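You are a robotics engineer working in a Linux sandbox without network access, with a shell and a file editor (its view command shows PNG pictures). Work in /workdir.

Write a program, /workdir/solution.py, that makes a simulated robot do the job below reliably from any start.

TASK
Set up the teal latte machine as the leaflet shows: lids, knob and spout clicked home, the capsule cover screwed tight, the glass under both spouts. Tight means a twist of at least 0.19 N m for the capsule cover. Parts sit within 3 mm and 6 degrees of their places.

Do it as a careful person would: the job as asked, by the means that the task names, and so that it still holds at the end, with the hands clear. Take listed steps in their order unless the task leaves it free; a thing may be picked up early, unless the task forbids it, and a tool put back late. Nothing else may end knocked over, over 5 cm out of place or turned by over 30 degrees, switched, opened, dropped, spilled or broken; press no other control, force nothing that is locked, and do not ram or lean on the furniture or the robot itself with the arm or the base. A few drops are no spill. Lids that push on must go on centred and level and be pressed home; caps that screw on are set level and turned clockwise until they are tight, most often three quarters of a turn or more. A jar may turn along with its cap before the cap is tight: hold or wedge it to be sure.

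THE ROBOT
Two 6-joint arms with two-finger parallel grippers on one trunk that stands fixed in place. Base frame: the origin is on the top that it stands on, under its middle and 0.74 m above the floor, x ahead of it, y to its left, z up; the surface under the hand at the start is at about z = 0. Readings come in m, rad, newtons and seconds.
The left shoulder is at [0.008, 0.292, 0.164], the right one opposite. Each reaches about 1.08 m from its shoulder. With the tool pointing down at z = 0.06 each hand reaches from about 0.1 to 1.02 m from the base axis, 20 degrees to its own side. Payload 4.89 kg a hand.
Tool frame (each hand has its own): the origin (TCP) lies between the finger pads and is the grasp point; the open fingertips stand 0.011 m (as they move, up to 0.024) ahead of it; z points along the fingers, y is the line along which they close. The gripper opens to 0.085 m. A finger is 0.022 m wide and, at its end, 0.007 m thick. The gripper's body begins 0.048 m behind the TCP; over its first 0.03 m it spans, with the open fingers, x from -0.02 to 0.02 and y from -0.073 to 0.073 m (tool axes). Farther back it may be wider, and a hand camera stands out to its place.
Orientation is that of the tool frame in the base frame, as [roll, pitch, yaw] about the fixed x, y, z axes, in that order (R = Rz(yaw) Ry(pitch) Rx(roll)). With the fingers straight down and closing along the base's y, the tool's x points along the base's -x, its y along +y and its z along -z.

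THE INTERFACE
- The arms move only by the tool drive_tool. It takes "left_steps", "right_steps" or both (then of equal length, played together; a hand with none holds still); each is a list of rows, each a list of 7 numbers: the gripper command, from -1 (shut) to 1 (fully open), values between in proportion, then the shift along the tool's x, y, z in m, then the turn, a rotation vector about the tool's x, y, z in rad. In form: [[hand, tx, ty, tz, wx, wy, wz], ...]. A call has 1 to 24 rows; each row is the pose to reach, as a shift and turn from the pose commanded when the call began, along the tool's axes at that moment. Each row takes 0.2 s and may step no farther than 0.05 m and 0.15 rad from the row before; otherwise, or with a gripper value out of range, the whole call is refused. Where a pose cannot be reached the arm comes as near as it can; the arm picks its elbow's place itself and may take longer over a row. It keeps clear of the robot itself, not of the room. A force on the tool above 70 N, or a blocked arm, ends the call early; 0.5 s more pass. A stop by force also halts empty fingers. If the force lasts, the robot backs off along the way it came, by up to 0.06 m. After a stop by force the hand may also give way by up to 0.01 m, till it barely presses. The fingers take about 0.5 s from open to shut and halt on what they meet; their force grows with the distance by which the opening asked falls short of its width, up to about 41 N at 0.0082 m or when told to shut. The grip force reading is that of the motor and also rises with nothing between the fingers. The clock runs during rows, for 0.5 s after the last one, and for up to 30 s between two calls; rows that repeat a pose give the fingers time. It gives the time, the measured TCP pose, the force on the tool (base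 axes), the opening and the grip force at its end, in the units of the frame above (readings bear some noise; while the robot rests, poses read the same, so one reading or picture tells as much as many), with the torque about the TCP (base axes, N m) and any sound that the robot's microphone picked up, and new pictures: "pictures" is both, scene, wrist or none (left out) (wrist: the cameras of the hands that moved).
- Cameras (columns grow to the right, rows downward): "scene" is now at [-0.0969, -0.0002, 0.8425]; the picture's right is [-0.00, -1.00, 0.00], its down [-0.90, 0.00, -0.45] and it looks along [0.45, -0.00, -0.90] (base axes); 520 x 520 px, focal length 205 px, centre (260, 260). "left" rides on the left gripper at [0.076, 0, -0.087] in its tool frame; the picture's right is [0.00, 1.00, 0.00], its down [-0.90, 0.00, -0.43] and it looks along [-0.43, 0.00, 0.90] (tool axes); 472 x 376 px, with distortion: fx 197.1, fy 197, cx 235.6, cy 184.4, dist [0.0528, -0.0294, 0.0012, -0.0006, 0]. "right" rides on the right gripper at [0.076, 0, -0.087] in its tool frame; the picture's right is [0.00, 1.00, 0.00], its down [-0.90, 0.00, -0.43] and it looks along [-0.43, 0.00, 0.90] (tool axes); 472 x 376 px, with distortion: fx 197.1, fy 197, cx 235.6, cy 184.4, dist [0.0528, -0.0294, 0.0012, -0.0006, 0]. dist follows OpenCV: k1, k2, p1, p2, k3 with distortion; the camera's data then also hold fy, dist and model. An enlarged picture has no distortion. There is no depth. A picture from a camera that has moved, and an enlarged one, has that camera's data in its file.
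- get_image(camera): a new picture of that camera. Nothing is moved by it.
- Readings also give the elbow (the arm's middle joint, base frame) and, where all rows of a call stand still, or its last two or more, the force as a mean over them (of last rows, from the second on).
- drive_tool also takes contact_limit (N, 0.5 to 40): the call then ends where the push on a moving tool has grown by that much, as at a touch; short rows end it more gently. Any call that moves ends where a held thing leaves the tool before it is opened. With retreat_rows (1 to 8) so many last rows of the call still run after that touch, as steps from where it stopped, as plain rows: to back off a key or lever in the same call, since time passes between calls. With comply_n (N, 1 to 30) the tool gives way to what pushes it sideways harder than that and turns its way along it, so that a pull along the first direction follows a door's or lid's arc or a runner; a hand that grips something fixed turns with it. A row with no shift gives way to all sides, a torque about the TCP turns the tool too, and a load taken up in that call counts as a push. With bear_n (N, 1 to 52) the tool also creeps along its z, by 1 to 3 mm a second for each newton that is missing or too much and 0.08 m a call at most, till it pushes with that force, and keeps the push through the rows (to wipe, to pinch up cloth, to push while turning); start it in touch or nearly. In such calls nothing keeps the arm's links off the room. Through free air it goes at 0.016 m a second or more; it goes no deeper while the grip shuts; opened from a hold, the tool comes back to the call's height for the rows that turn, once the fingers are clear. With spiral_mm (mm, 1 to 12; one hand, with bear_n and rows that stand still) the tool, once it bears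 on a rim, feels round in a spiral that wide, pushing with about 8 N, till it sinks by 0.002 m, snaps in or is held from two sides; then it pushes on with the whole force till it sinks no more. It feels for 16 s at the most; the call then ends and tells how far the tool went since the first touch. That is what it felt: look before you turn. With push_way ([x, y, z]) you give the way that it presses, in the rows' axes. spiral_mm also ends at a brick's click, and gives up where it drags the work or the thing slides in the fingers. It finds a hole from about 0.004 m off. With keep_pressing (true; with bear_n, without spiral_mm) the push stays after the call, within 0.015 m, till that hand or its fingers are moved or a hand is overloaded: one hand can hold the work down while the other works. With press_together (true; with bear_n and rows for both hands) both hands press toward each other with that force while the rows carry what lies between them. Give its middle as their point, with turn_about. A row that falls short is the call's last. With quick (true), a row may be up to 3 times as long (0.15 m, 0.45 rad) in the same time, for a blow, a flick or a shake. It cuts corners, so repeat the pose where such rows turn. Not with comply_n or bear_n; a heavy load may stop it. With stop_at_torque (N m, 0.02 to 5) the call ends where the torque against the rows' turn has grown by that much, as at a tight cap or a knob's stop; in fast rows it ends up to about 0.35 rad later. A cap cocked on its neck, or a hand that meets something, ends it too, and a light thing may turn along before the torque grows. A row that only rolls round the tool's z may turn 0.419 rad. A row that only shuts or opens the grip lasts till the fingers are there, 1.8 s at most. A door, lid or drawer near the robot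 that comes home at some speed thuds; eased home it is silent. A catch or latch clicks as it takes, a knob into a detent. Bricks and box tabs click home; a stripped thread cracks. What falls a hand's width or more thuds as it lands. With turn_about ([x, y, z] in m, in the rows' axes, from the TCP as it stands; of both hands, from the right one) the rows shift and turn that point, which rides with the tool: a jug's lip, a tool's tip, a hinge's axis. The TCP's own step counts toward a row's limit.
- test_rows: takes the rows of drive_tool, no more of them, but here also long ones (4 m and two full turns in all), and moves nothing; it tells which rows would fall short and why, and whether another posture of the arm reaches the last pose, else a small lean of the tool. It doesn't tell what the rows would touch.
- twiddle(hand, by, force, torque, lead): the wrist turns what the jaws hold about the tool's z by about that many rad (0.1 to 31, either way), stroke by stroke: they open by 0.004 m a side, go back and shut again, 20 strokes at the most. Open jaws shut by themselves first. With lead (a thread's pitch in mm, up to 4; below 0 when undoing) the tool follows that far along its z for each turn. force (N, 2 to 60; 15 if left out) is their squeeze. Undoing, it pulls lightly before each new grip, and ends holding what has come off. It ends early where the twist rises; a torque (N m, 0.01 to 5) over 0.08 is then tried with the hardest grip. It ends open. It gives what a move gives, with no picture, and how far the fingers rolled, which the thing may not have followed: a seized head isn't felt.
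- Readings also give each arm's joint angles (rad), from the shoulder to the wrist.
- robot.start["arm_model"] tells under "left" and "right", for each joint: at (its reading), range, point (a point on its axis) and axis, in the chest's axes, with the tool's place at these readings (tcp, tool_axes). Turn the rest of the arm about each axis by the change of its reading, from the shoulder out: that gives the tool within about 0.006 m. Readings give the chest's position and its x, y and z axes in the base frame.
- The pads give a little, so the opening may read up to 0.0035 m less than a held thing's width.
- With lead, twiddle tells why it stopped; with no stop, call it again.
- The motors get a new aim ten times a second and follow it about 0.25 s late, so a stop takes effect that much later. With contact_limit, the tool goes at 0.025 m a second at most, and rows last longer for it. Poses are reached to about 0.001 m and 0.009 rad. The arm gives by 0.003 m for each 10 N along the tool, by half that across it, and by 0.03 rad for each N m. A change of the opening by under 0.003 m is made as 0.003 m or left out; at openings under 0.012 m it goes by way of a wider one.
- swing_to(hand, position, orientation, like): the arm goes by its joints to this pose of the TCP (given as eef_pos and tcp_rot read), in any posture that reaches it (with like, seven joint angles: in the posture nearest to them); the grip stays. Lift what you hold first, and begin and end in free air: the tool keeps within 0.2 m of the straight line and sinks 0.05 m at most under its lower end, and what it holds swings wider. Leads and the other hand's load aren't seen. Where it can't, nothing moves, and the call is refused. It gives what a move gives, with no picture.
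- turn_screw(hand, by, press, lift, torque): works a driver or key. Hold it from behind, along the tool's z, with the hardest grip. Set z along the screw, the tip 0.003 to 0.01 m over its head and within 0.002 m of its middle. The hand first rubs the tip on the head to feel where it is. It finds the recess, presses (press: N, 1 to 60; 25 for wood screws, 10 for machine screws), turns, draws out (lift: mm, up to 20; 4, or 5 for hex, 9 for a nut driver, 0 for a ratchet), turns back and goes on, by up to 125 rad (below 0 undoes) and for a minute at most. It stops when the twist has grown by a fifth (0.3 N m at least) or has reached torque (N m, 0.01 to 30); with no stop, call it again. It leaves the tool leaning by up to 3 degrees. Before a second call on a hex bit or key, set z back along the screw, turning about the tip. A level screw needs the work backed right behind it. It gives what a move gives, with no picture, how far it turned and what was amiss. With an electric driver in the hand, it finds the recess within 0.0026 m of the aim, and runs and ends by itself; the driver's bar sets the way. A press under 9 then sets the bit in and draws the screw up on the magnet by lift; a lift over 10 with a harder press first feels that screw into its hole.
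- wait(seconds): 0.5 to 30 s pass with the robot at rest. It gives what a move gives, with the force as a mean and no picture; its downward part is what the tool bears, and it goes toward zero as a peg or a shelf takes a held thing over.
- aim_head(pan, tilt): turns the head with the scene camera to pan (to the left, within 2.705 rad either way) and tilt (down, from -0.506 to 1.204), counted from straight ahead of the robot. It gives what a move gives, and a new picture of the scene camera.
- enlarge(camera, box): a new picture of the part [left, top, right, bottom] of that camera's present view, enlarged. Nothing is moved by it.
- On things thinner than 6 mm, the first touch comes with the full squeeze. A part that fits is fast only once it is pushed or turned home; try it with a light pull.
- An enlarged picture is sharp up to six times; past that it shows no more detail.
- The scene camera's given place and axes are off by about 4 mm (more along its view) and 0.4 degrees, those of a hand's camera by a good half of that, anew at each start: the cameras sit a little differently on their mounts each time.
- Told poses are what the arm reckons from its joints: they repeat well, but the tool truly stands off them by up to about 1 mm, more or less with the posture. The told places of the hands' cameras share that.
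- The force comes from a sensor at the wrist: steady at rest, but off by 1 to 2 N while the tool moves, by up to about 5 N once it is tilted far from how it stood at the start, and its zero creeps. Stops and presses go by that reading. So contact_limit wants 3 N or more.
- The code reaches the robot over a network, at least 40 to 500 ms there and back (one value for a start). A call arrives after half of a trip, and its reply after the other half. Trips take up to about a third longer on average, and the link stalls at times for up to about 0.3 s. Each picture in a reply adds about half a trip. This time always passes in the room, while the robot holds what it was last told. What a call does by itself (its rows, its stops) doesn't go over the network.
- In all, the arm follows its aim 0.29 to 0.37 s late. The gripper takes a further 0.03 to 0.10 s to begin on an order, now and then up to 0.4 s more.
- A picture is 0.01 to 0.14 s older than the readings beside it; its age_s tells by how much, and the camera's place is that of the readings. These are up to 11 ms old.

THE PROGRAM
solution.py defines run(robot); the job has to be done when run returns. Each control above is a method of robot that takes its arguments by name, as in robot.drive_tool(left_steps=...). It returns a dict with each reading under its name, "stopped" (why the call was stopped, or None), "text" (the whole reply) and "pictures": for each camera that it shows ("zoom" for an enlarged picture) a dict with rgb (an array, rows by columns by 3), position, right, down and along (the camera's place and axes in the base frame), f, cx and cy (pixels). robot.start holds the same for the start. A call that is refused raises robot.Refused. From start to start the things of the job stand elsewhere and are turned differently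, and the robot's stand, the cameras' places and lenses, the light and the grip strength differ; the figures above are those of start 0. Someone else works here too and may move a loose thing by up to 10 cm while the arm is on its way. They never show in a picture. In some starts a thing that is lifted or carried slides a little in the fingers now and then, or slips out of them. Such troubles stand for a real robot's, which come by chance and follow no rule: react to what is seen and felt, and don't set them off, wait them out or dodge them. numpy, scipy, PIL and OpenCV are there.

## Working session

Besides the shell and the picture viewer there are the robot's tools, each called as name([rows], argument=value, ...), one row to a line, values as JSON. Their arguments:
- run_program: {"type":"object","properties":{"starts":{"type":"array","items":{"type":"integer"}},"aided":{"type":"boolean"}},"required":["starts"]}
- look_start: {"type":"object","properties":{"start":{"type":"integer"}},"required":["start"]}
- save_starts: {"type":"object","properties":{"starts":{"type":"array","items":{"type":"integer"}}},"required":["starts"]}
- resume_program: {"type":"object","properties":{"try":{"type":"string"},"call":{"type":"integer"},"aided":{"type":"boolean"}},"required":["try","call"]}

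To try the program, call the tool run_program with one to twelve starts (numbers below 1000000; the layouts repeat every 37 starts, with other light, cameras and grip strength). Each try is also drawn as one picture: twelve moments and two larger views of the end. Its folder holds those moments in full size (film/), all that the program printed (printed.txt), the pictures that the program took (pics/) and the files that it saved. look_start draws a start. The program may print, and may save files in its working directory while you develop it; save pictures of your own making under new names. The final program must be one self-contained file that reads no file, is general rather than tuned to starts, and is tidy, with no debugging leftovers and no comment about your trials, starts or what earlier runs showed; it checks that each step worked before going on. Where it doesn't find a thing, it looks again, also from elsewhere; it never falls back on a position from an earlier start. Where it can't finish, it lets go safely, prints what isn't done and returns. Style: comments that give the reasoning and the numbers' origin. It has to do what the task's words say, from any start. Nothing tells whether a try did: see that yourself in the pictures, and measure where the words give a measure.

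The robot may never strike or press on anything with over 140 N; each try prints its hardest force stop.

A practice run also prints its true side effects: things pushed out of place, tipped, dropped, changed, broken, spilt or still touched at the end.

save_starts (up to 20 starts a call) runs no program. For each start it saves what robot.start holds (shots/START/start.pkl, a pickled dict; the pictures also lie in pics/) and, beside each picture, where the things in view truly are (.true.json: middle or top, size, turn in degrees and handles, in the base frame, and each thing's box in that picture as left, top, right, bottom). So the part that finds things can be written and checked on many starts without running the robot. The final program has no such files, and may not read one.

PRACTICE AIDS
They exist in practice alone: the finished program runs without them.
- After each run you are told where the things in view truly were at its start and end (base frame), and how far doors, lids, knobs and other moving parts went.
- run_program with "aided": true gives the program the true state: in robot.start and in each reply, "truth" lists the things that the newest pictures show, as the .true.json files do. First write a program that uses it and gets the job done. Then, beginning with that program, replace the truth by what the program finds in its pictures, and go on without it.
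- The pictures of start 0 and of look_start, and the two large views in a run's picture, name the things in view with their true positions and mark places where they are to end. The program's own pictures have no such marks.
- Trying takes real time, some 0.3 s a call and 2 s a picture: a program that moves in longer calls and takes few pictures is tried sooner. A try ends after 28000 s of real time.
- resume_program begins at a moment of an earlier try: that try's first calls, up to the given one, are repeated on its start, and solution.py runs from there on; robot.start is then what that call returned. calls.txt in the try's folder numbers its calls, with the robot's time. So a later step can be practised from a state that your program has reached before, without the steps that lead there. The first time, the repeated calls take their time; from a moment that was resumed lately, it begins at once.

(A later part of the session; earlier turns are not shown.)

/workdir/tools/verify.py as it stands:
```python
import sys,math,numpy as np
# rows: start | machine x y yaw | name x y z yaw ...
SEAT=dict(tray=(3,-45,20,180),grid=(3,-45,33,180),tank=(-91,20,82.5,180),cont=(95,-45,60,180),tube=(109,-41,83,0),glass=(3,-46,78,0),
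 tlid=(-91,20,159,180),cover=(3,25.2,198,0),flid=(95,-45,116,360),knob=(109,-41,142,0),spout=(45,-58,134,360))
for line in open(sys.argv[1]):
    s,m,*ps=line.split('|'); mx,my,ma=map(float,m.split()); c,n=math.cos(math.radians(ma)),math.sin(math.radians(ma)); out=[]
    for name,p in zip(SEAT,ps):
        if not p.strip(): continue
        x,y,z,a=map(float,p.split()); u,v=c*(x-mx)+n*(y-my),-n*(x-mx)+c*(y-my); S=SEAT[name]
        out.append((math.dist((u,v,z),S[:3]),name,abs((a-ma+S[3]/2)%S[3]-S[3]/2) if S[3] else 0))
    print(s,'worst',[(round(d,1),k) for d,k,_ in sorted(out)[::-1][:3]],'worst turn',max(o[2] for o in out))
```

```bash
cd /workdir; ls pics | grep -i leaf | head; ls data | head -50
```

```text
leaf.png
att_a.pkl
att_b.pkl
att_s.pkl
cover_1.pkl
cover_2.pkl
ends_047.txt
ends_052.txt
layouts.json
layouts_old.json
lying.pkl
solution_036.py
solution_043.py
solution_047.py
solution_052.py
src_016
src_017
src_020
src_024
src_025
src_027
src_033
src_035
src_036
src_043
src_047
src_052
```

```bash
cd /workdir && cp solution.py data/solution_057.py && cp -r src data/src_057; ls runs | grep -E "start(1222|1225|1228|1231|1234|1237|1239|1243|1246|1249|1252|1256)$"
```

```text
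(no output)
```

run_program(starts=[1222,1225,1228,1231,1234,1237,1239,1243,1246,1249,1252,1256])

```text
start 1222: the program ran to its end; ended at 1104 s after 568 calls; force stops 0; side effects: none; picture: runs/057_start1222/film.png
truly, at the start (base frame, m): teal latte machine middle [0.397, -0.015, 0.092], turned -91.0 degrees; small drip tray middle [0.4, 0.21, 0.012], turned 13.0 degrees; drip grid middle [0.138, 0.123, 0.007], turned -12.0 degrees; tall water tank middle [0.337, 0.421, 0.07], turned 115.0 degrees; purple coffee capsule middle [0.449, -0.221, 0.013], turned -43.0 degrees; short milk container middle [0.242, -0.334, 0.048], turned -25.0 degrees; suction tube middle [0.342, -0.299, 0.069], turned -86.0 degrees; latte glass middle [0.223, 0.138, 0.038], turned 163.0 degrees; water tank lid middle [0.509, 0.303, 0.013], turned -126.0 degrees; capsule cover middle [0.265, 0.239, 0.023], turned 126.0 degrees; frothing lid middle [0.221, -0.078, 0.015], turned -42.0 degrees; froth knob middle [0.344, -0.417, 0.011], turned -25.0 degrees; milk spout middle [0.337, -0.227, 0.038], turned -86.0 degrees; leaflet middle [0.624, -0.02, 0.233], turned -90.0 degrees; drying block middle [0.339, -0.252, 0.018], turned -86.0 degrees
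truly, at the end (base frame, m): teal latte machine middle [0.397, -0.016, 0.092], turned -91.0 degrees; small drip tray middle [0.351, -0.018, 0.02], turned -91.0 degrees; drip grid middle [0.351, -0.018, 0.033], turned -91.0 degrees; tall water tank middle [0.418, 0.074, 0.082], turned -91.0 degrees; short milk container middle [0.35, -0.11, 0.06], turned -91.0 degrees; latte glass middle [0.35, -0.018, 0.078], turned -64.0 degrees; water tank lid middle [0.418, 0.074, 0.159], turned 89.0 degrees; capsule cover middle [0.422, -0.019, 0.198], turned -63.0 degrees; frothing lid middle [0.35, -0.11, 0.116], turned -91.0 degrees; froth knob middle [0.353, -0.125, 0.142], turned 35.0 degrees; milk spout middle [0.338, -0.06, 0.134], turned -91.0 degrees; leaflet middle [0.624, -0.02, 0.233], turned -90.0 degrees; drying block middle [0.338, -0.252, 0.018], turned -87.0 degrees; letter d middle [0.443, -0.496, 0.038], turned -90.0 degrees; letter h middle [0.387, -0.496, 0.038], turned -90.0 degrees; letter e middle [0.443, -0.542, 0.038], turned -90.0 degrees
The latte machine is set up.

start 1225: the program ran to its end; ended at 1493 s after 678 calls; force stops 0; side effects: none; picture: runs/057_start1225/film.png
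truly, at the start (base frame, m): teal latte machine middle [0.345, 0.083, 0.092], turned -90.0 degrees; small drip tray middle [0.381, 0.349, 0.012], turned -28.0 degrees; drip grid middle [0.053, 0.105, 0.007], turned -126.0 degrees; tall water tank middle [0.543, 0.41, 0.07], turned 28.0 degrees; purple coffee capsule middle [0.199, 0.117, 0.013], turned 127.0 degrees; short milk container middle [0.475, -0.208, 0.048], turned -56.0 degrees; suction tube middle [0.227, -0.209, 0.069], turned -98.0 degrees; latte glass middle [0.3, 0.54, 0.038], turned -78.0 degrees; capsule cover middle [0.192, 0.01, 0.023], turned -81.0 degrees; frothing lid middle [0.332, -0.194, 0.015], turned 44.0 degrees; froth knob middle [0.205, -0.054, 0.011], turned 100.0 degrees; milk spout middle [0.237, -0.137, 0.038], turned -98.0 degrees; leaflet middle [0.568, 0.074, 0.233], turned -91.0 degrees; drying block middle [0.234, -0.163, 0.018], turned -98.0 degrees; letter d middle [0.393, -0.396, 0.038], turned -90.0 degrees
truly, at the end (base frame, m): teal latte machine middle [0.345, 0.083, 0.092], turned -90.0 degrees; small drip tray middle [0.3, 0.08, 0.02], turned 90.0 degrees; drip grid middle [0.3, 0.08, 0.033], turned 90.0 degrees; tall water tank middle [0.365, 0.174, 0.082], turned -90.0 degrees; short milk container middle [0.301, -0.011, 0.06], turned -90.0 degrees; suction tube middle [0.304, -0.025, 0.083], turned -74.0 degrees; latte glass middle [0.299, 0.08, 0.078], turned 108.0 degrees; water tank lid middle [0.365, 0.174, 0.159], turned 90.0 degrees; capsule cover middle [0.37, 0.08, 0.198], turned -70.0 degrees; frothing lid middle [0.301, -0.011, 0.116], turned -90.0 degrees; froth knob middle [0.305, -0.025, 0.142], turned 87.0 degrees; milk spout middle [0.288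, 0.039, 0.134], turned -90.0 degrees; leaflet middle [0.568, 0.074, 0.233], turned -91.0 degrees; letter d middle [0.393, -0.396, 0.038], turned -90.0 degrees; letter h middle [0.337, -0.396, 0.038], turned -90.0 degrees; letter e middle [0.393, -0.442, 0.038], turned -90.0 degrees
Trouble: the right hand was stopped in row 4 (right hand): the force on the tool changed by as much as was asked.
Trouble: the frothing lid does not show where it was.
The latte machine is set up.

start 1228: the program ran to its end; ended at 1114 s after 540 calls; force stops 0; side effects: none; picture: runs/057_start1228/film.png
truly, at the start (base frame, m): teal latte machine middle [0.385, 0.027, 0.092], turned -90.0 degrees; small drip tray middle [0.171, 0.298, 0.012], turned 87.0 degrees; drip grid middle [0.119, -0.094, 0.007], turned 123.0 degrees; tall water tank middle [0.512, 0.283, 0.07], turned -120.0 degrees; purple coffee capsule middle [0.438, -0.175, 0.013], turned 145.0 degrees; short milk container middle [0.307, -0.35, 0.048], turned 97.0 degrees; suction tube middle [0.271, -0.246, 0.069], turned -89.0 degrees; latte glass middle [0.371, 0.255, 0.038], turned 26.0 degrees; water tank lid middle [0.177, 0.109, 0.013], turned 177.0 degrees; capsule cover middle [0.21, 0.005, 0.023], turned -43.0 degrees; frothing lid middle [0.469, -0.316, 0.015], turned 134.0 degrees; froth knob middle [0.174, -0.201, 0.011], turned 72.0 degrees; milk spout middle [0.27, -0.173, 0.038], turned -89.0 degrees; leaflet middle [0.623, -0.024, 0.233], turned -88.0 degrees; drying block middle [0.271, -0.199, 0.018], turned -89.0 degrees; letter d middle [0.443, -0.496, 0.038], turned -90.0 degrees
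truly, at the end (base frame, m): teal latte machine middle [0.385, 0.027, 0.092], turned -90.0 degrees; small drip tray middle [0.34, 0.024, 0.02], turned -90.0 degrees; drip grid middle [0.341, 0.023, 0.033], turned -90.0 degrees; tall water tank middle [0.405, 0.118, 0.082], turned 90.0 degrees; purple coffee capsule middle [0.41, 0.024, 0.188], turned 149.0 degrees; short milk container middle [0.341, -0.068, 0.06], turned 90.0 degrees; suction tube middle [0.345, -0.082, 0.083], turned -58.0 degrees; latte glass middle [0.339, 0.023, 0.078], turned 176.0 degrees; water tank lid middle [0.405, 0.118, 0.159], turned -90.0 degrees; capsule cover middle [0.41, 0.024, 0.198], turned 135.0 degrees; frothing lid middle [0.341, -0.068, 0.116], turned -90.0 degrees; froth knob middle [0.345, -0.082, 0.142], turned 84.0 degrees; milk spout middle [0.328, -0.018, 0.134], turned -90.0 degrees; leaflet middle [0.623, -0.024, 0.233], turned -88.0 degrees; letter d middle [0.443, -0.496, 0.038], turned -90.0 degrees; letter h middle [0.387, -0.496, 0.038], turned -90.0 degrees
Trouble: the frothing lid has slipped out of the fingers.
The latte machine is set up.

start 1231: the program ran to its end; ended at 1010 s after 559 calls; force stops 0; side effects: none; picture: runs/057_start1231/film.png
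truly, at the start (base frame, m): teal latte machine middle [0.351, -0.01, 0.092], turned -91.0 degrees; small drip tray middle [0.37, 0.405, 0.012], turned -63.0 degrees; drip grid middle [0.172, 0.292, 0.007], turned -68.0 degrees; tall water tank middle [0.41, 0.256, 0.07], turned -180.0 degrees; purple coffee capsule middle [0.188, 0.162, 0.013], turned -131.0 degrees; short milk container middle [0.125, -0.08, 0.048], turned 163.0 degrees; suction tube middle [0.204, -0.31, 0.069], turned -121.0 degrees; latte glass middle [0.152, 0.076, 0.038], turned 179.0 degrees; water tank lid middle [0.519, 0.377, 0.013], turned -40.0 degrees; capsule cover middle [0.296, 0.288, 0.023], turned -116.0 degrees; frothing lid middle [0.387, -0.345, 0.015], turned -177.0 degrees; froth knob middle [0.198, -0.17, 0.011], turned -64.0 degrees; milk spout middle [0.241, -0.248, 0.038], turned -121.0 degrees; leaflet middle [0.574, -0.02, 0.233], turned -90.0 degrees
truly, at the end (base frame, m): teal latte machine middle [0.351, -0.011, 0.092], turned -91.0 degrees; small drip tray middle [0.306, -0.012, 0.02], turned -91.0 degrees; drip grid middle [0.306, -0.013, 0.033], turned 88.0 degrees; tall water tank middle [0.372, 0.081, 0.082], turned -91.0 degrees; short milk container middle [0.306, -0.105, 0.06], turned 89.0 degrees; suction tube middle [0.31, -0.119, 0.083], turned -68.0 degrees; latte glass middle [0.305, -0.012, 0.078], turned -78.0 degrees; water tank lid middle [0.372, 0.081, 0.159], turned -91.0 degrees; capsule cover middle [0.376, -0.014, 0.198], turned 51.0 degrees; frothing lid middle [0.306, -0.105, 0.116], turned -91.0 degrees; froth knob middle [0.309, -0.119, 0.142], turned -66.0 degrees; milk spout middle [0.294, -0.054, 0.134], turned -92.0 degrees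; leaflet middle [0.574, -0.02, 0.233], turned -90.0 degrees; letter d middle [0.393, -0.496, 0.038], turned -90.0 degrees; letter h middle [0.337, -0.496, 0.038], turned -90.0 degrees; drying block middle [0.227, -0.27, 0.018], turned -121.0 degrees
Trouble: the tank lid has slipped out of the fingers.
The latte machine is set up.

start 1234: the program ran to its end; ended at 1121 s after 620 calls; force stops 0; side effects: none; picture: runs/057_start1234/film.png
truly, at the start (base frame, m): teal latte machine middle [0.395, -0.067, 0.092], turned -90.0 degrees; small drip tray middle [0.239, -0.023, 0.012], turned -25.0 degrees; drip grid middle [0.211, -0.237, 0.007], turned 24.0 degrees; tall water tank middle [0.419, 0.298, 0.07], turned -40.0 degrees; purple coffee capsule middle [0.16, 0.018, 0.013], turned -175.0 degrees; short milk container middle [0.245, -0.405, 0.048], turned 56.0 degrees; suction tube middle [0.389, -0.342, 0.069], turned -84.0 degrees; latte glass middle [0.463, 0.175, 0.038], turned 108.0 degrees; water tank lid middle [0.299, 0.291, 0.013], turned 116.0 degrees; capsule cover middle [0.249, 0.132, 0.023], turned -125.0 degrees; frothing lid middle [0.456, -0.425, 0.015], turned 82.0 degrees; froth knob middle [0.453, -0.314, 0.011], turned 147.0 degrees; milk spout middle [0.382, -0.27, 0.038], turned -84.0 degrees; leaflet middle [0.624, -0.065, 0.233], turned -90.0 degrees; drying block middle [0.385, -0.296, 0.018], turned -84.0 degrees; letter d middle [0.443, -0.546, 0.038], turned -90.0 degrees
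truly, at the end (base frame, m): teal latte machine middle [0.395, -0.067, 0.092], turned -90.0 degrees; small drip tray middle [0.35, -0.07, 0.02], turned -90.0 degrees; drip grid middle [0.349, -0.071, 0.033], turned 89.0 degrees; tall water tank middle [0.415, 0.023, 0.082], turned -90.0 degrees; short milk container middle [0.351, -0.161, 0.06], turned -90.0 degrees; suction tube middle [0.355, -0.175, 0.083], turned -29.0 degrees; latte glass middle [0.348, -0.07, 0.078], turned 33.0 degrees; water tank lid middle [0.415, 0.023, 0.159], turned 90.0 degrees; capsule cover middle [0.42, -0.07, 0.198], turned 38.0 degrees; frothing lid middle [0.351, -0.161, 0.116], turned -90.0 degrees; froth knob middle [0.355, -0.175, 0.142], turned 160.0 degrees; milk spout middle [0.338, -0.111, 0.134], turned -90.0 degrees; drying block middle [0.385, -0.296, 0.018], turned -84.0 degrees; leaflet middle [0.624, -0.065, 0.233], turned -90.0 degrees; letter h middle [0.387, -0.546, 0.038], turned -90.0 degrees
Trouble: the glass does not show where it was.
The latte machine is set up.

start 1237: the program ran to its end; ended at 1061 s after 653 calls; force stops 0; side effects: none; picture: runs/057_start1237/film.png
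truly, at the start (base frame, m): teal latte machine middle [0.395, 0.033, 0.092], turned -90.0 degrees; small drip tray middle [0.358, 0.258, 0.012], turned 133.0 degrees; drip grid middle [0.487, 0.256, 0.007], turned -31.0 degrees; tall water tank middle [0.55, 0.406, 0.07], turned -143.0 degrees; purple coffee capsule middle [0.267, -0.059, 0.013], turned 104.0 degrees; short milk container middle [0.412, -0.218, 0.048], turned 6.0 degrees; suction tube middle [0.263, -0.236, 0.069], turned -98.0 degrees; latte glass middle [0.416, 0.356, 0.038], turned -72.0 degrees; water tank lid middle [0.176, 0.274, 0.013], turned 97.0 degrees; capsule cover middle [0.209, 0.062, 0.023], turned -132.0 degrees; frothing lid middle [0.21, -0.357, 0.015], turned 147.0 degrees; froth knob middle [0.211, -0.015, 0.011], turned 113.0 degrees; milk spout middle [0.274, -0.165, 0.038], turned -98.0 degrees; leaflet middle [0.624, 0.03, 0.233], turned -90.0 degrees; drying block middle [0.27, -0.19, 0.018], turned -98.0 degrees; letter d middle [0.443, -0.446, 0.038], turned -90.0 degrees
truly, at the end (base frame, m): teal latte machine middle [0.395, 0.033, 0.092], turned -90.0 degrees; small drip tray middle [0.349, 0.03, 0.02], turned 89.0 degrees; drip grid middle [0.35, 0.03, 0.033], turned 89.0 degrees; tall water tank middle [0.415, 0.123, 0.082], turned 90.0 degrees; short milk container middle [0.35, -0.061, 0.06], turned 90.0 degrees; suction tube middle [0.354, -0.075, 0.083], turned -70.0 degrees; latte glass middle [0.348, 0.031, 0.078], turned 102.0 degrees; water tank lid middle [0.415, 0.123, 0.159], turned 90.0 degrees; capsule cover middle [0.42, 0.03, 0.198], turned 96.0 degrees; frothing lid middle [0.35, -0.061, 0.116], turned -90.0 degrees; froth knob middle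 [0.354, -0.075, 0.142], turned 97.0 degrees; milk spout middle [0.335, -0.011, 0.134], turned -85.0 degrees; leaflet middle [0.624, 0.03, 0.233], turned -90.0 degrees; letter d middle [0.443, -0.446, 0.038], turned -90.0 degrees; letter h middle [0.387, -0.446, 0.038], turned -90.0 degrees; letter e middle [0.443, -0.492, 0.038], turned -90.0 degrees
Trouble: the tank lid does not show where it was.
Trouble: the milk container has slipped out of the fingers.
The milk spout is fast, but the pictures do not show it squarely in its place.
The latte machine is set up.

start 1239: the program ran to its end; ended at 1217 s after 661 calls; force stops 0; side effects: none; picture: runs/057_start1239/film.png
truly, at the start (base frame, m): teal latte machine middle [0.284, -0.018, 0.092], turned -86.0 degrees; small drip tray middle [0.28, 0.198, 0.012], turned 114.0 degrees; drip grid middle [0.1, -0.026, 0.007], turned -87.0 degrees; tall water tank middle [0.329, 0.321, 0.07], turned 75.0 degrees; short milk container middle [0.378, -0.289, 0.048], turned -112.0 degrees; suction tube middle [0.229, -0.299, 0.069], turned -124.0 degrees; latte glass middle [0.114, 0.112, 0.038], turned -101.0 degrees; water tank lid middle [0.13, 0.208, 0.013], turned 161.0 degrees; capsule cover middle [0.071, -0.128, 0.023], turned 100.0 degrees; frothing lid middle [0.306, -0.406, 0.015], turned -5.0 degrees; froth knob middle [0.225, -0.377, 0.011], turned -134.0 degrees; milk spout middle [0.269, -0.239, 0.038], turned -124.0 degrees; leaflet middle [0.524, -0.07, 0.233], turned -90.0 degrees; drying block middle [0.254, -0.261, 0.018], turned -124.0 degrees; letter d middle [0.343, -0.546, 0.038], turned -90.0 degrees; letter h middle [0.287, -0.546, 0.038], turned -90.0 degrees
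truly, at the end (base frame, m): teal latte machine middle [0.284, -0.018, 0.092], turned -86.0 degrees; small drip tray middle [0.239, -0.024, 0.02], turned 94.0 degrees; drip grid middle [0.239, -0.024, 0.033], turned -86.0 degrees; tall water tank middle [0.298, 0.074, 0.082], turned 94.0 degrees; short milk container middle [0.246, -0.116, 0.06], turned -87.0 degrees; suction tube middle [0.251, -0.129, 0.083], turned -27.0 degrees; latte glass middle [0.238, -0.024, 0.078], turned 8.0 degrees; water tank lid middle [0.298, 0.074, 0.159], turned 94.0 degrees; capsule cover middle [0.309, -0.019, 0.198], turned -81.0 degrees; frothing lid middle [0.246, -0.116, 0.116], turned -86.0 degrees; froth knob middle [0.251, -0.129, 0.142], turned -101.0 degrees; milk spout middle [0.229, -0.066, 0.134], turned -86.0 degrees; leaflet middle [0.524, -0.07, 0.233], turned -90.0 degrees; drying block middle [0.255, -0.261, 0.018], turned -124.0 degrees; letter d middle [0.343, -0.546, 0.038], turned -90.0 degrees
Trouble: the fingers did not get down to the drip grid.
Trouble: the fingers did not get down to the drip grid.
The latte machine is set up.

start 1243: the program ran to its end; ended at 1279 s after 682 calls; force stops 0; side effects: none; picture: runs/057_start1243/film.png
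truly, at the start (base frame, m): teal latte machine middle [0.365, 0.08, 0.092], turned -91.0 degrees; small drip tray middle [0.192, 0.325, 0.012], turned -14.0 degrees; drip grid middle [0.186, 0.17, 0.007], turned -43.0 degrees; tall water tank middle [0.391, 0.301, 0.07], turned -89.0 degrees; purple coffee capsule middle [0.238, 0.008, 0.013], turned -75.0 degrees; short milk container middle [0.472, -0.276, 0.048], turned -1.0 degrees; suction tube middle [0.257, -0.207, 0.069], turned -86.0 degrees; latte glass middle [0.33, 0.519, 0.038], turned -5.0 degrees; water tank lid middle [0.389, 0.417, 0.013], turned -27.0 degrees; capsule cover middle [0.166, -0.24, 0.023], turned 134.0 degrees; frothing lid middle [0.4, -0.171, 0.015], turned 95.0 degrees; froth knob middle [0.323, -0.133, 0.011], turned -9.0 degrees; milk spout middle [0.251, -0.135, 0.038], turned -86.0 degrees; leaflet middle [0.574, 0.08, 0.233], turned -90.0 degrees; letter d middle [0.393, -0.396, 0.038], turned -90.0 degrees; letter e middle [0.393, -0.442, 0.038], turned -90.0 degrees
truly, at the end (base frame, m): teal latte machine middle [0.365, 0.08, 0.092], turned -91.0 degrees; small drip tray middle [0.319, 0.078, 0.02], turned -91.0 degrees; drip grid middle [0.318, 0.078, 0.033], turned -90.0 degrees; tall water tank middle [0.387, 0.17, 0.082], turned 89.0 degrees; short milk container middle [0.318, -0.013, 0.06], turned 89.0 degrees; suction tube middle [0.322, -0.028, 0.083], turned -57.0 degrees; latte glass middle [0.318, 0.078, 0.078], turned 175.0 degrees; water tank lid middle [0.387, 0.17, 0.159], turned -91.0 degrees; capsule cover middle [0.39, 0.077, 0.198], turned -36.0 degrees; frothing lid middle [0.318, -0.013, 0.116], turned -91.0 degrees; froth knob middle [0.322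, -0.027, 0.142], turned -12.0 degrees; milk spout middle [0.306, 0.037, 0.134], turned -91.0 degrees; leaflet middle [0.574, 0.08, 0.233], turned -90.0 degrees; letter d middle [0.393, -0.396, 0.038], turned -90.0 degrees; letter h middle [0.337, -0.396, 0.038], turned -90.0 degrees; letter e middle [0.393, -0.442, 0.038], turned -90.0 degrees
Trouble: the drip grid has come out of the tray.
The latte machine is set up.

start 1246: the program ran to its end; ended at 939 s after 533 calls; force stops 0; side effects: none; picture: runs/057_start1246/film.png
truly, at the start (base frame, m): teal latte machine middle [0.373, -0.062, 0.092], turned -87.0 degrees; small drip tray middle [0.374, 0.242, 0.012], turned 178.0 degrees; drip grid middle [0.169, 0.014, 0.007], turned 27.0 degrees; tall water tank middle [0.449, 0.176, 0.07], turned 89.0 degrees; purple coffee capsule middle [0.233, -0.099, 0.013], turned -155.0 degrees; short milk container middle [0.4, -0.287, 0.048], turned -68.0 degrees; suction tube middle [0.313, -0.37, 0.069], turned -93.0 degrees; latte glass middle [0.332, 0.138, 0.038], turned 74.0 degrees; water tank lid middle [0.252, 0.308, 0.013], turned 164.0 degrees; capsule cover middle [0.1, -0.181, 0.023], turned -157.0 degrees; frothing lid middle [0.245, -0.442, 0.015], turned -12.0 degrees; froth knob middle [0.183, -0.237, 0.011], turned -87.0 degrees; milk spout middle [0.317, -0.298, 0.038], turned -93.0 degrees; leaflet middle [0.624, -0.07, 0.233], turned -90.0 degrees; letter d middle [0.443, -0.546, 0.038], turned -90.0 degrees; letter e middle [0.443, -0.592, 0.038], turned -90.0 degrees
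truly, at the end (base frame, m): teal latte machine middle [0.373, -0.062, 0.092], turned -88.0 degrees; small drip tray middle [0.327, -0.066, 0.02], turned -87.0 degrees; drip grid middle [0.327, -0.067, 0.033], turned -87.0 degrees; tall water tank middle [0.388, 0.029, 0.082], turned 92.0 degrees; purple coffee capsule middle [0.397, -0.063, 0.188], turned -138.0 degrees; short milk container middle [0.332, -0.159, 0.06], turned 92.0 degrees; suction tube middle [0.336, -0.173, 0.083], turned -28.0 degrees; latte glass middle [0.326, -0.066, 0.078], turned 117.0 degrees; water tank lid middle [0.388, 0.029, 0.159], turned 92.0 degrees; capsule cover middle [0.398, -0.064, 0.198], turned 56.0 degrees; frothing lid middle [0.332, -0.159, 0.116], turned -88.0 degrees; froth knob middle [0.337, -0.173, 0.142], turned -111.0 degrees; milk spout middle [0.317, -0.11, 0.134], turned -87.0 degrees; leaflet middle [0.624, -0.07, 0.233], turned -90.0 degrees; drying block middle [0.315, -0.324, 0.018], turned -93.0 degrees; letter d middle [0.443, -0.546, 0.038], turned -90.0 degrees
The latte machine is set up.

start 1249: the program ran to its end; ended at 933 s after 529 calls; force stops 0; side effects: none; picture: runs/057_start1249/film.png
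truly, at the start (base frame, m): teal latte machine middle [0.385, -0.057, 0.092], turned -94.0 degrees; small drip tray middle [0.213, 0.148, 0.012], turned 64.0 degrees; drip grid middle [0.162, -0.028, 0.007], turned -122.0 degrees; tall water tank middle [0.419, 0.236, 0.07], turned -102.0 degrees; purple coffee capsule middle [0.187, -0.106, 0.013], turned 1.0 degrees; short milk container middle [0.217, -0.183, 0.048], turned 154.0 degrees; suction tube middle [0.323, -0.341, 0.069], turned -87.0 degrees; latte glass middle [0.105, 0.279, 0.038], turned 55.0 degrees; water tank lid middle [0.447, 0.399, 0.013], turned 110.0 degrees; capsule cover middle [0.182, -0.288, 0.023], turned 101.0 degrees; frothing lid middle [0.334, -0.423, 0.015], turned 166.0 degrees; froth knob middle [0.479, -0.312, 0.011], turned 96.0 degrees; milk spout middle [0.319, -0.269, 0.038], turned -87.0 degrees; leaflet middle [0.626, -0.074, 0.233], turned -91.0 degrees; drying block middle [0.321, -0.295, 0.018], turned -87.0 degrees; letter d middle [0.443, -0.546, 0.038], turned -90.0 degrees
truly, at the end (base frame, m): teal latte machine middle [0.384, -0.057, 0.092], turned -94.0 degrees; small drip tray middle [0.339, -0.057, 0.02], turned 86.0 degrees; drip grid middle [0.34, -0.057, 0.033], turned 85.0 degrees; tall water tank middle [0.411, 0.032, 0.082], turned -94.0 degrees; short milk container middle [0.333, -0.149, 0.06], turned 86.0 degrees; suction tube middle [0.336, -0.163, 0.083], turned -33.0 degrees; latte glass middle [0.339, -0.057, 0.078], turned -100.0 degrees; water tank lid middle [0.411, 0.032, 0.159], turned 86.0 degrees; capsule cover middle [0.409, -0.061, 0.198], turned 46.0 degrees; frothing lid middle [0.333, -0.149, 0.116], turned -94.0 degrees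; froth knob middle [0.336, -0.163, 0.142], turned 121.0 degrees; milk spout middle [0.324, -0.098, 0.134], turned -94.0 degrees; leaflet middle [0.626, -0.074, 0.233], turned -91.0 degrees; drying block middle [0.321, -0.294, 0.018], turned -87.0 degrees; letter d middle [0.443, -0.546, 0.038], turned -90.0 degrees; letter h middle [0.387, -0.546, 0.038], turned -90.0 degrees
The latte machine is set up.

start 1252: the program ran to its end; ended at 1223 s after 582 calls; force stops 0; side effects: none; picture: runs/057_start1252/film.png
truly, at the start (base frame, m): teal latte machine middle [0.359, -0.071, 0.092], turned -90.0 degrees; small drip tray middle [0.174, 0.032, 0.012], turned -89.0 degrees; drip grid middle [0.081, 0.122, 0.007], turned 176.0 degrees; tall water tank middle [0.457, 0.232, 0.07], turned -104.0 degrees; short milk container middle [0.372, -0.285, 0.048], turned -100.0 degrees; suction tube middle [0.211, -0.21, 0.069], turned -64.0 degrees; latte glass middle [0.146, 0.27, 0.038], turned -114.0 degrees; water tank lid middle [0.26, 0.263, 0.013], turned 175.0 degrees; capsule cover middle [0.087, -0.128, 0.023], turned -32.0 degrees; frothing lid middle [0.338, -0.429, 0.015], turned 84.0 degrees; froth knob middle [0.285, -0.293, 0.011], turned -96.0 degrees; milk spout middle [0.178, -0.145, 0.038], turned -64.0 degrees; leaflet middle [0.573, -0.081, 0.233], turned -90.0 degrees; letter d middle [0.393, -0.546, 0.038], turned -90.0 degrees; letter e middle [0.393, -0.592, 0.038], turned -90.0 degrees; letter h middle [0.337, -0.546, 0.038], turned -90.0 degrees
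truly, at the end (base frame, m): teal latte machine middle [0.359, -0.071, 0.092], turned -90.0 degrees; small drip tray middle [0.313, -0.074, 0.02], turned 90.0 degrees; drip grid middle [0.313, -0.075, 0.033], turned -90.0 degrees; tall water tank middle [0.378, 0.02, 0.082], turned 90.0 degrees; short milk container middle [0.314, -0.167, 0.06], turned 90.0 degrees; suction tube middle [0.318, -0.18, 0.083], turned -45.0 degrees; latte glass middle [0.311, -0.074, 0.078], turned 80.0 degrees; water tank lid middle [0.378, 0.02, 0.159], turned -90.0 degrees; capsule cover middle [0.384, -0.074, 0.198], turned 141.0 degrees; frothing lid middle [0.314, -0.167, 0.116], turned -90.0 degrees; froth knob middle [0.318, -0.181, 0.142], turned -50.0 degrees; milk spout middle [0.301, -0.116, 0.134], turned -90.0 degrees; drying block middle [0.19, -0.168, 0.018], turned -64.0 degrees; leaflet middle [0.573, -0.081, 0.233], turned -90.0 degrees; letter h middle [0.337, -0.546, 0.038], turned -90.0 degrees; letter d middle [0.393, -0.546, 0.038], turned -90.0 degrees
The latte machine is set up.

start 1256: the program ran to its end; ended at 1647 s after 981 calls; force stops 0; side effects: none; picture: runs/057_start1256/film.png
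truly, at the start (base frame, m): teal latte machine middle [0.306, 0.048, 0.092], turned -83.0 degrees; small drip tray middle [0.278, 0.255, 0.012], turned -95.0 degrees; drip grid middle [0.079, 0.149, 0.007], turned 77.0 degrees; tall water tank middle [0.306, 0.404, 0.07], turned -78.0 degrees; purple coffee capsule middle [0.227, -0.2, 0.013], turned 82.0 degrees; short milk container middle [0.416, -0.252, 0.048], turned 90.0 degrees; suction tube middle [0.152, -0.243, 0.069], turned -95.0 degrees; latte glass middle [0.174, 0.382, 0.038], turned 19.0 degrees; water tank lid middle [0.417, 0.296, 0.013], turned -30.0 degrees; capsule cover middle [0.145, -0.027, 0.023], turned 28.0 degrees; frothing lid middle [0.303, -0.343, 0.015], turned 5.0 degrees; froth knob middle [0.335, -0.177, 0.011], turned -6.0 degrees; milk spout middle [0.158, -0.171, 0.038], turned -95.0 degrees; leaflet middle [0.524, 0.03, 0.233], turned -90.0 degrees; letter d middle [0.343, -0.446, 0.038], turned -90.0 degrees; letter e middle [0.343, -0.492, 0.038], turned -90.0 degrees
truly, at the end (base frame, m): teal latte machine middle [0.307, 0.049, 0.092], turned -83.0 degrees; small drip tray middle [0.263, 0.041, 0.02], turned -83.0 degrees; drip grid middle [0.262, 0.041, 0.033], turned -83.0 degrees; tall water tank middle [0.315, 0.141, 0.082], turned 97.0 degrees; short milk container middle [0.275, -0.051, 0.06], turned -83.0 degrees; suction tube middle [0.281, -0.064, 0.083], turned -8.0 degrees; latte glass middle [0.262, 0.041, 0.078], turned -169.0 degrees; water tank lid middle [0.315, 0.141, 0.159], turned -83.0 degrees; capsule cover middle [0.332, 0.049, 0.198], turned 134.0 degrees; frothing lid middle [0.275, -0.051, 0.116], turned -83.0 degrees; froth knob middle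 [0.28, -0.065, 0.142], turned -14.0 degrees; milk spout middle [0.255, -0.003, 0.134], turned -82.0 degrees; leaflet middle [0.524, 0.03, 0.233], turned -90.0 degrees; letter h middle [0.287, -0.446, 0.038], turned -90.0 degrees; letter d middle [0.343, -0.446, 0.038], turned -90.0 degrees; drying block middle [0.156, -0.197, 0.018], turned -95.0 degrees
Trouble: the drip grid has come out of the tray.
Trouble: the drip grid has come out of the tray.
Trouble: the drip grid has come out of the tray.
Trouble: the drip grid has come out of the tray.
Trouble: the left hand was stopped in row 9 (left hand): the force on the tool changed by as much as was asked.
Trouble: the left hand was stopped in row 9 (left hand): the force on the tool changed by as much as was asked.
Trouble: the left hand was stopped in row 3 (left hand): the force on the tool changed by as much as was asked.
Trouble: the milk spout does not sit in its place.
Trouble: no room to press the milk spout home.
The latte machine is set up.
```

```bash
cd /workdir && cmp solution.py data/solution_057.py && cat > data/ends_057.txt <<'E'
1222|397 -16 -91|351 -18 20 -91|351 -18 33 -91|418 74 82 -91|350 -110 60 -91||350 -18 78 0|418 74 159 89|422 -19 198 0|350 -110 116 -91|353 -125 142 0|338 -60 134 -91
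1225|345 83 -90|300 80 20 90|300 80 33 90|365 174 82 -90|301 -11 60 -90|304 -25 83 0|299 80 78 0|365 174 159 90|370 80 198 0|301 -11 116 -90|305 -25 142 0|288 39 134 -90
1228|385 27 -90|340 24 20 -90|341 23 33 -90|405 118 82 90|341 -68 60 90|345 -82 83 0|339 23 78 0|405 118 159 -90|410 24 198 0|341 -68 116 -90|345 -82 142 0|328 -18 134 -90
1231|351 -11 -91|306 -12 20 -91|306 -13 33 88|372 81 82 -91|306 -105 60 89|310 -119 83 0|305 -12 78 0|372 81 159 -91|376 -14 198 0|306 -105 116 -91|309 -119 142 0|294 -54 134 -92
1234|395 -67 -90|350 -70 20 -90|349 -71 33 89|415 23 82 -90|351 -161 60 -90|355 -175 83 0|348 -70 78 0|415 23 159 90|420 -70 198 0|351 -161 116 -90|355 -175 142 0|338 -111 134 -90
1237|395 33 -90|349 30 20 89|350 30 33 89|415 123 82 90|350 -61 60 90|354 -75 83 0|348 31 78 0|415 123 159 90|420 30 198 0|350 -61 116 -90|354 -75 142 0|335 -11 134 -85
1239|284 -18 -86|239 -24 20 94|239 -24 33 -86|298 74 82 94|246 -116 60 -87|251 -129 83 0|238 -24 78 0|298 74 159 94|309 -19 198 0|246 -116 116 -86|251 -129 142 0|229 -66 134 -86
1243|365 80 -91|319 78 20 -91|318 78 33 -90|387 170 82 89|318 -13 60 89|322 -28 83 0|318 78 78 0|387 170 159 -91|390 77 198 0|318 -13 116 -91|322 -27 142 0|306 37 134 -91
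1246|373 -62 -88|327 -66 20 -87|327 -67 33 -87|388 29 82 92|332 -159 60 92|336 -173 83 0|326 -66 78 0|388 29 159 92|398 -64 198 0|332 -159 116 -88|337 -173 142 0|317 -110 134 -87
1249|384 -57 -94|339 -57 20 86|340 -57 33 85|411 32 82 -94|333 -149 60 86|336 -163 83 0|339 -57 78 0|411 32 159 86|409 -61 198 0|333 -149 116 -94|336 -163 142 0|324 -98 134 -94
1252|359 -71 -90|313 -74 20 90|313 -75 33 -90|378 20 82 90|314 -167 60 90|318 -180 83 0|311 -74 78 0|378 20 159 -90|384 -74 198 0|314 -167 116 -90|318 -181 142 0|301 -116 134 -90
1256|307 49 -83|263 41 20 -83|262 41 33 -83|315 141 82 97|275 -51 60 -83|281 -64 83 0|262 41 78 0|315 141 159 -83|332 49 198 0|275 -51 116 -83|280 -65 142 0|255 -3 134 -82
E
python3 tools/verify.py data/ends_057.txt; ls runs/057_start1237 runs/057_start1256; ls runs/057_start1256/pics | wc -l
```

```text
1222 worst [(1.3, 'knob'), (1.0, 'tank'), (1.0, 'tray')] worst turn 0.0
1225 worst [(1.4, 'spout'), (1.4, 'knob'), (1.4, 'flid')] worst turn 0.0
1228 worst [(1.4, 'grid'), (1.0, 'spout'), (1.0, 'glass')] worst turn 0.0
1231 worst [(2.0, 'spout'), (1.9, 'tube'), (1.7, 'flid')] worst turn 1.0
1234 worst [(1.4, 'spout'), (1.4, 'grid'), (1.4, 'tube')] worst turn 1.0
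1237 worst [(2.2, 'spout'), (1.4, 'glass'), (1.1, 'tank')] worst turn 5.0
1239 worst [(1.0, 'spout'), (0.7, 'tube'), (0.7, 'knob')] worst turn 1.0
1243 worst [(2.0, 'grid'), (1.3, 'knob'), (1.2, 'flid')] worst turn 1.0
1246 worst [(2.0, 'tank'), (1.9, 'tlid'), (1.3, 'knob')] worst turn 1.0
1249 worst [(1.1, 'glass'), (1.1, 'grid'), (1.0, 'spout')] worst turn 1.0
1252 worst [(2.0, 'glass'), (1.4, 'grid'), (1.1, 'tank')] worst turn 0.0
1256 worst [(1.4, 'tube'), (1.2, 'tank'), (1.1, 'flid')] worst turn 1.0
runs/057_start1237:
calls.txt
film
film.png
pics
printed.txt
solution.py

runs/057_start1256:
calls.txt
film
film.png
pics
printed.txt
solution.py
900
```

View /workdir/runs/057_start1237/film.png

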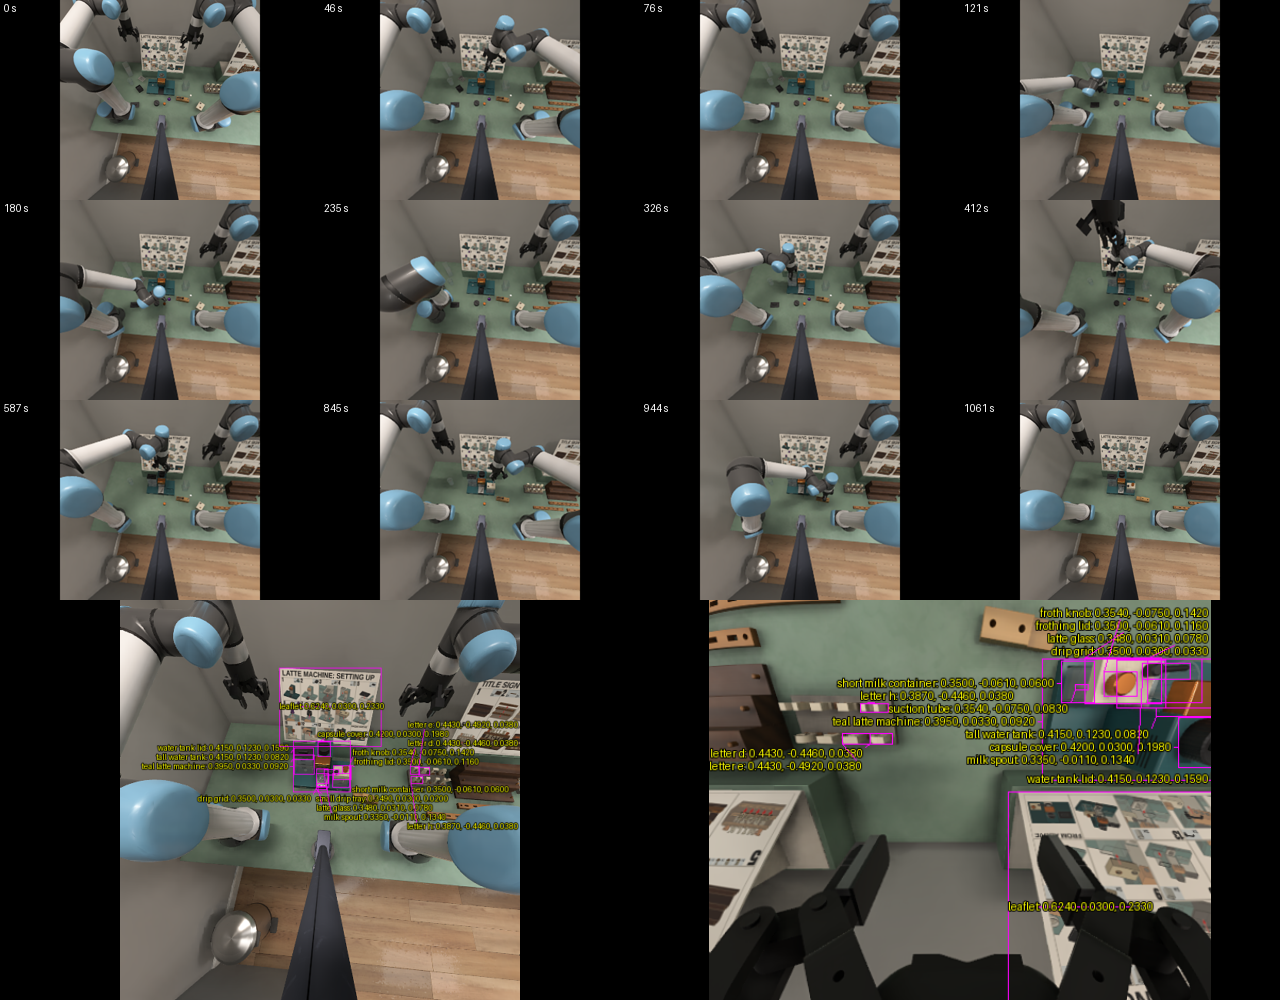

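View /workdir/runs/057_start1256/film.png

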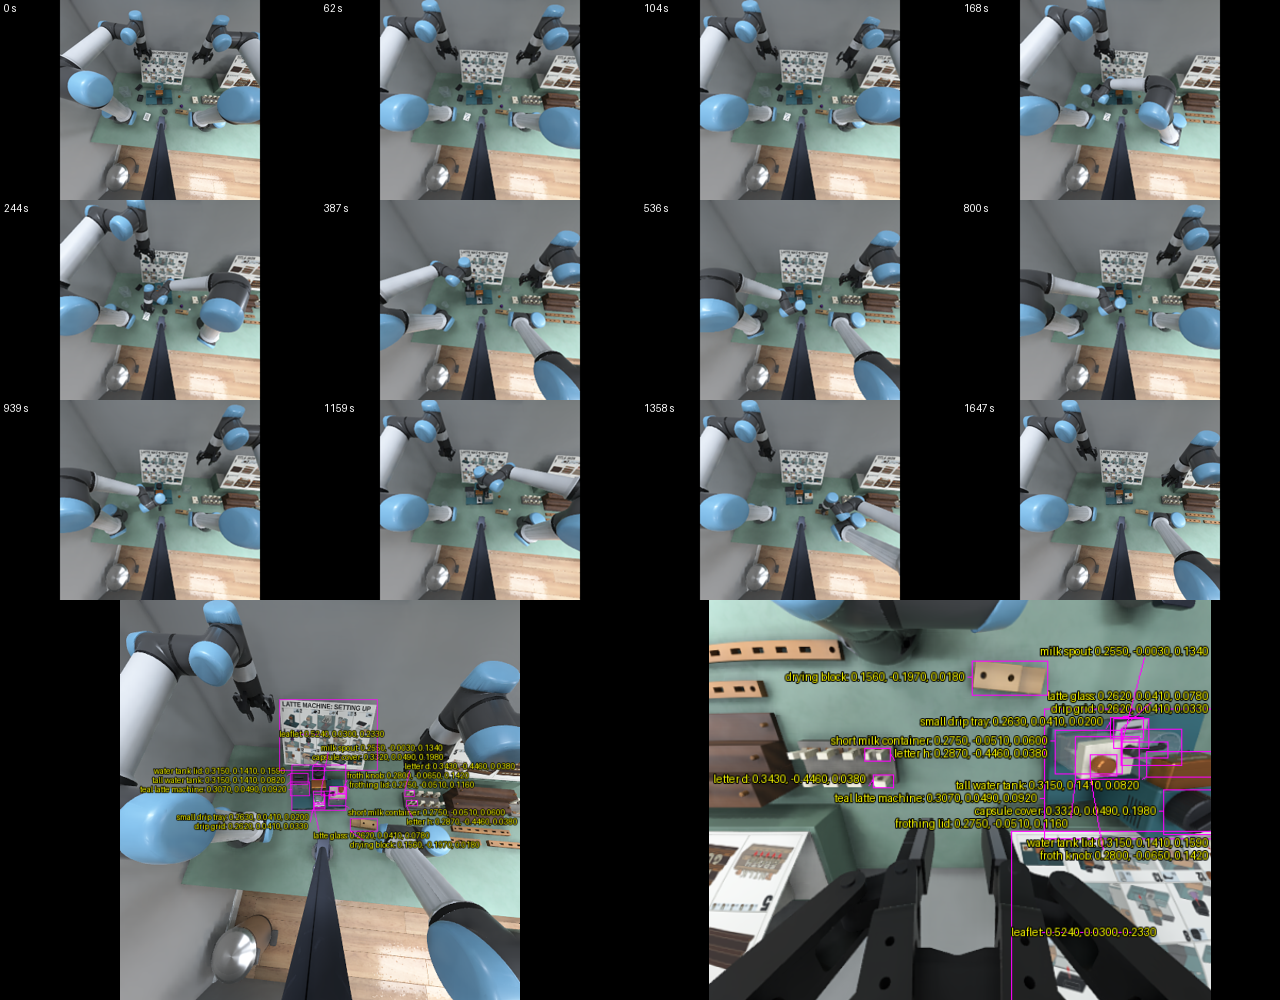

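```bash
cd /workdir && sed -n 555,625p runs/057_start1237/calls.txt | cut -c1-220; ls runs/057_start1237/pics | tail -70 | grep png
```

```text
555 879.0 s enlarge
556 881.9 s drive_tool
557 887.1 s drive_tool
558 887.2 s enlarge
559 887.5 s enlarge
560 890.7 s drive_tool
561 892.0 s drive_tool
562 895.9 s drive_tool
563 897.6 s drive_tool
564 899.3 s drive_tool
565 901.0 s drive_tool
566 903.0 s drive_tool
567 904.4 s drive_tool
568 906.8 s drive_tool
569 908.3 s drive_tool
570 909.6 s drive_tool
571 911.6 s drive_tool
572 913.8 s drive_tool
573 915.5 s drive_tool
574 917.2 s drive_tool
575 918.9 s drive_tool
576 920.6 s drive_tool
577 922.3 s drive_tool
578 924.0 s drive_tool
579 926.1 s drive_tool
580 927.8 s drive_tool
581 929.4 s drive_tool
582 929.5 s enlarge
583 929.9 s enlarge
584 930.1 s enlarge
585 930.4 s enlarge
586 930.6 s enlarge
587 933.6 s drive_tool
588 937.0 s drive_tool
589 937.0 s enlarge
590 943.6 s drive_tool
591 944.9 s drive_tool
592 945.0 s enlarge
593 946.5 s drive_tool
594 948.9 s drive_tool
595 949.0 s enlarge
596 950.5 s drive_tool
597 951.8 s drive_tool
598 953.9 s drive_tool
599 954.0 s enlarge
600 954.4 s enlarge
601 957.1 s drive_tool
602 962.2 s drive_tool
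603 962.3 s enlarge
604 962.7 s enlarge
605 965.8 s drive_tool
606 967.0 s drive_tool
607 968.3 s drive_tool
608 969.6 s drive_tool
609 970.9 s drive_tool
610 974.6 s drive_tool
611 976.3 s drive_tool
612 978.0 s drive_tool
613 979.7 s drive_tool
614 981.4 s drive_tool
615 983.9 s drive_tool
616 984.0 s enlarge
617 987.3 s drive_tool
618 987.4 s enlarge
619 987.8 s enlarge
620 988.0 s enlarge
621 988.2 s enlarge
622 993.7 s drive_tool
623 993.8 s enlarge
624 1003.7 s drive_tool
625 1005.0 s drive_tool
593_zoom.png
596_zoom.png
600_zoom.png
601_zoom.png
602_zoom.png
603_zoom.png
606_zoom.png
607_zoom.png
631_zoom.png
632_zoom.png
633_zoom.png
634_zoom.png
635_zoom.png
638_zoom.png
642_zoom.png
645_zoom.png
649_zoom.png
650_zoom.png
653_zoom.png
654_zoom.png
666_zoom.png
668_zoom.png
669_zoom.png
670_zoom.png
671_zoom.png
674_zoom.png
677_zoom.png
680_zoom.png
683_zoom.png
684_zoom.png
685_zoom.png
686_zoom.png
691_zoom.png
692_zoom.png
703_zoom.png
```

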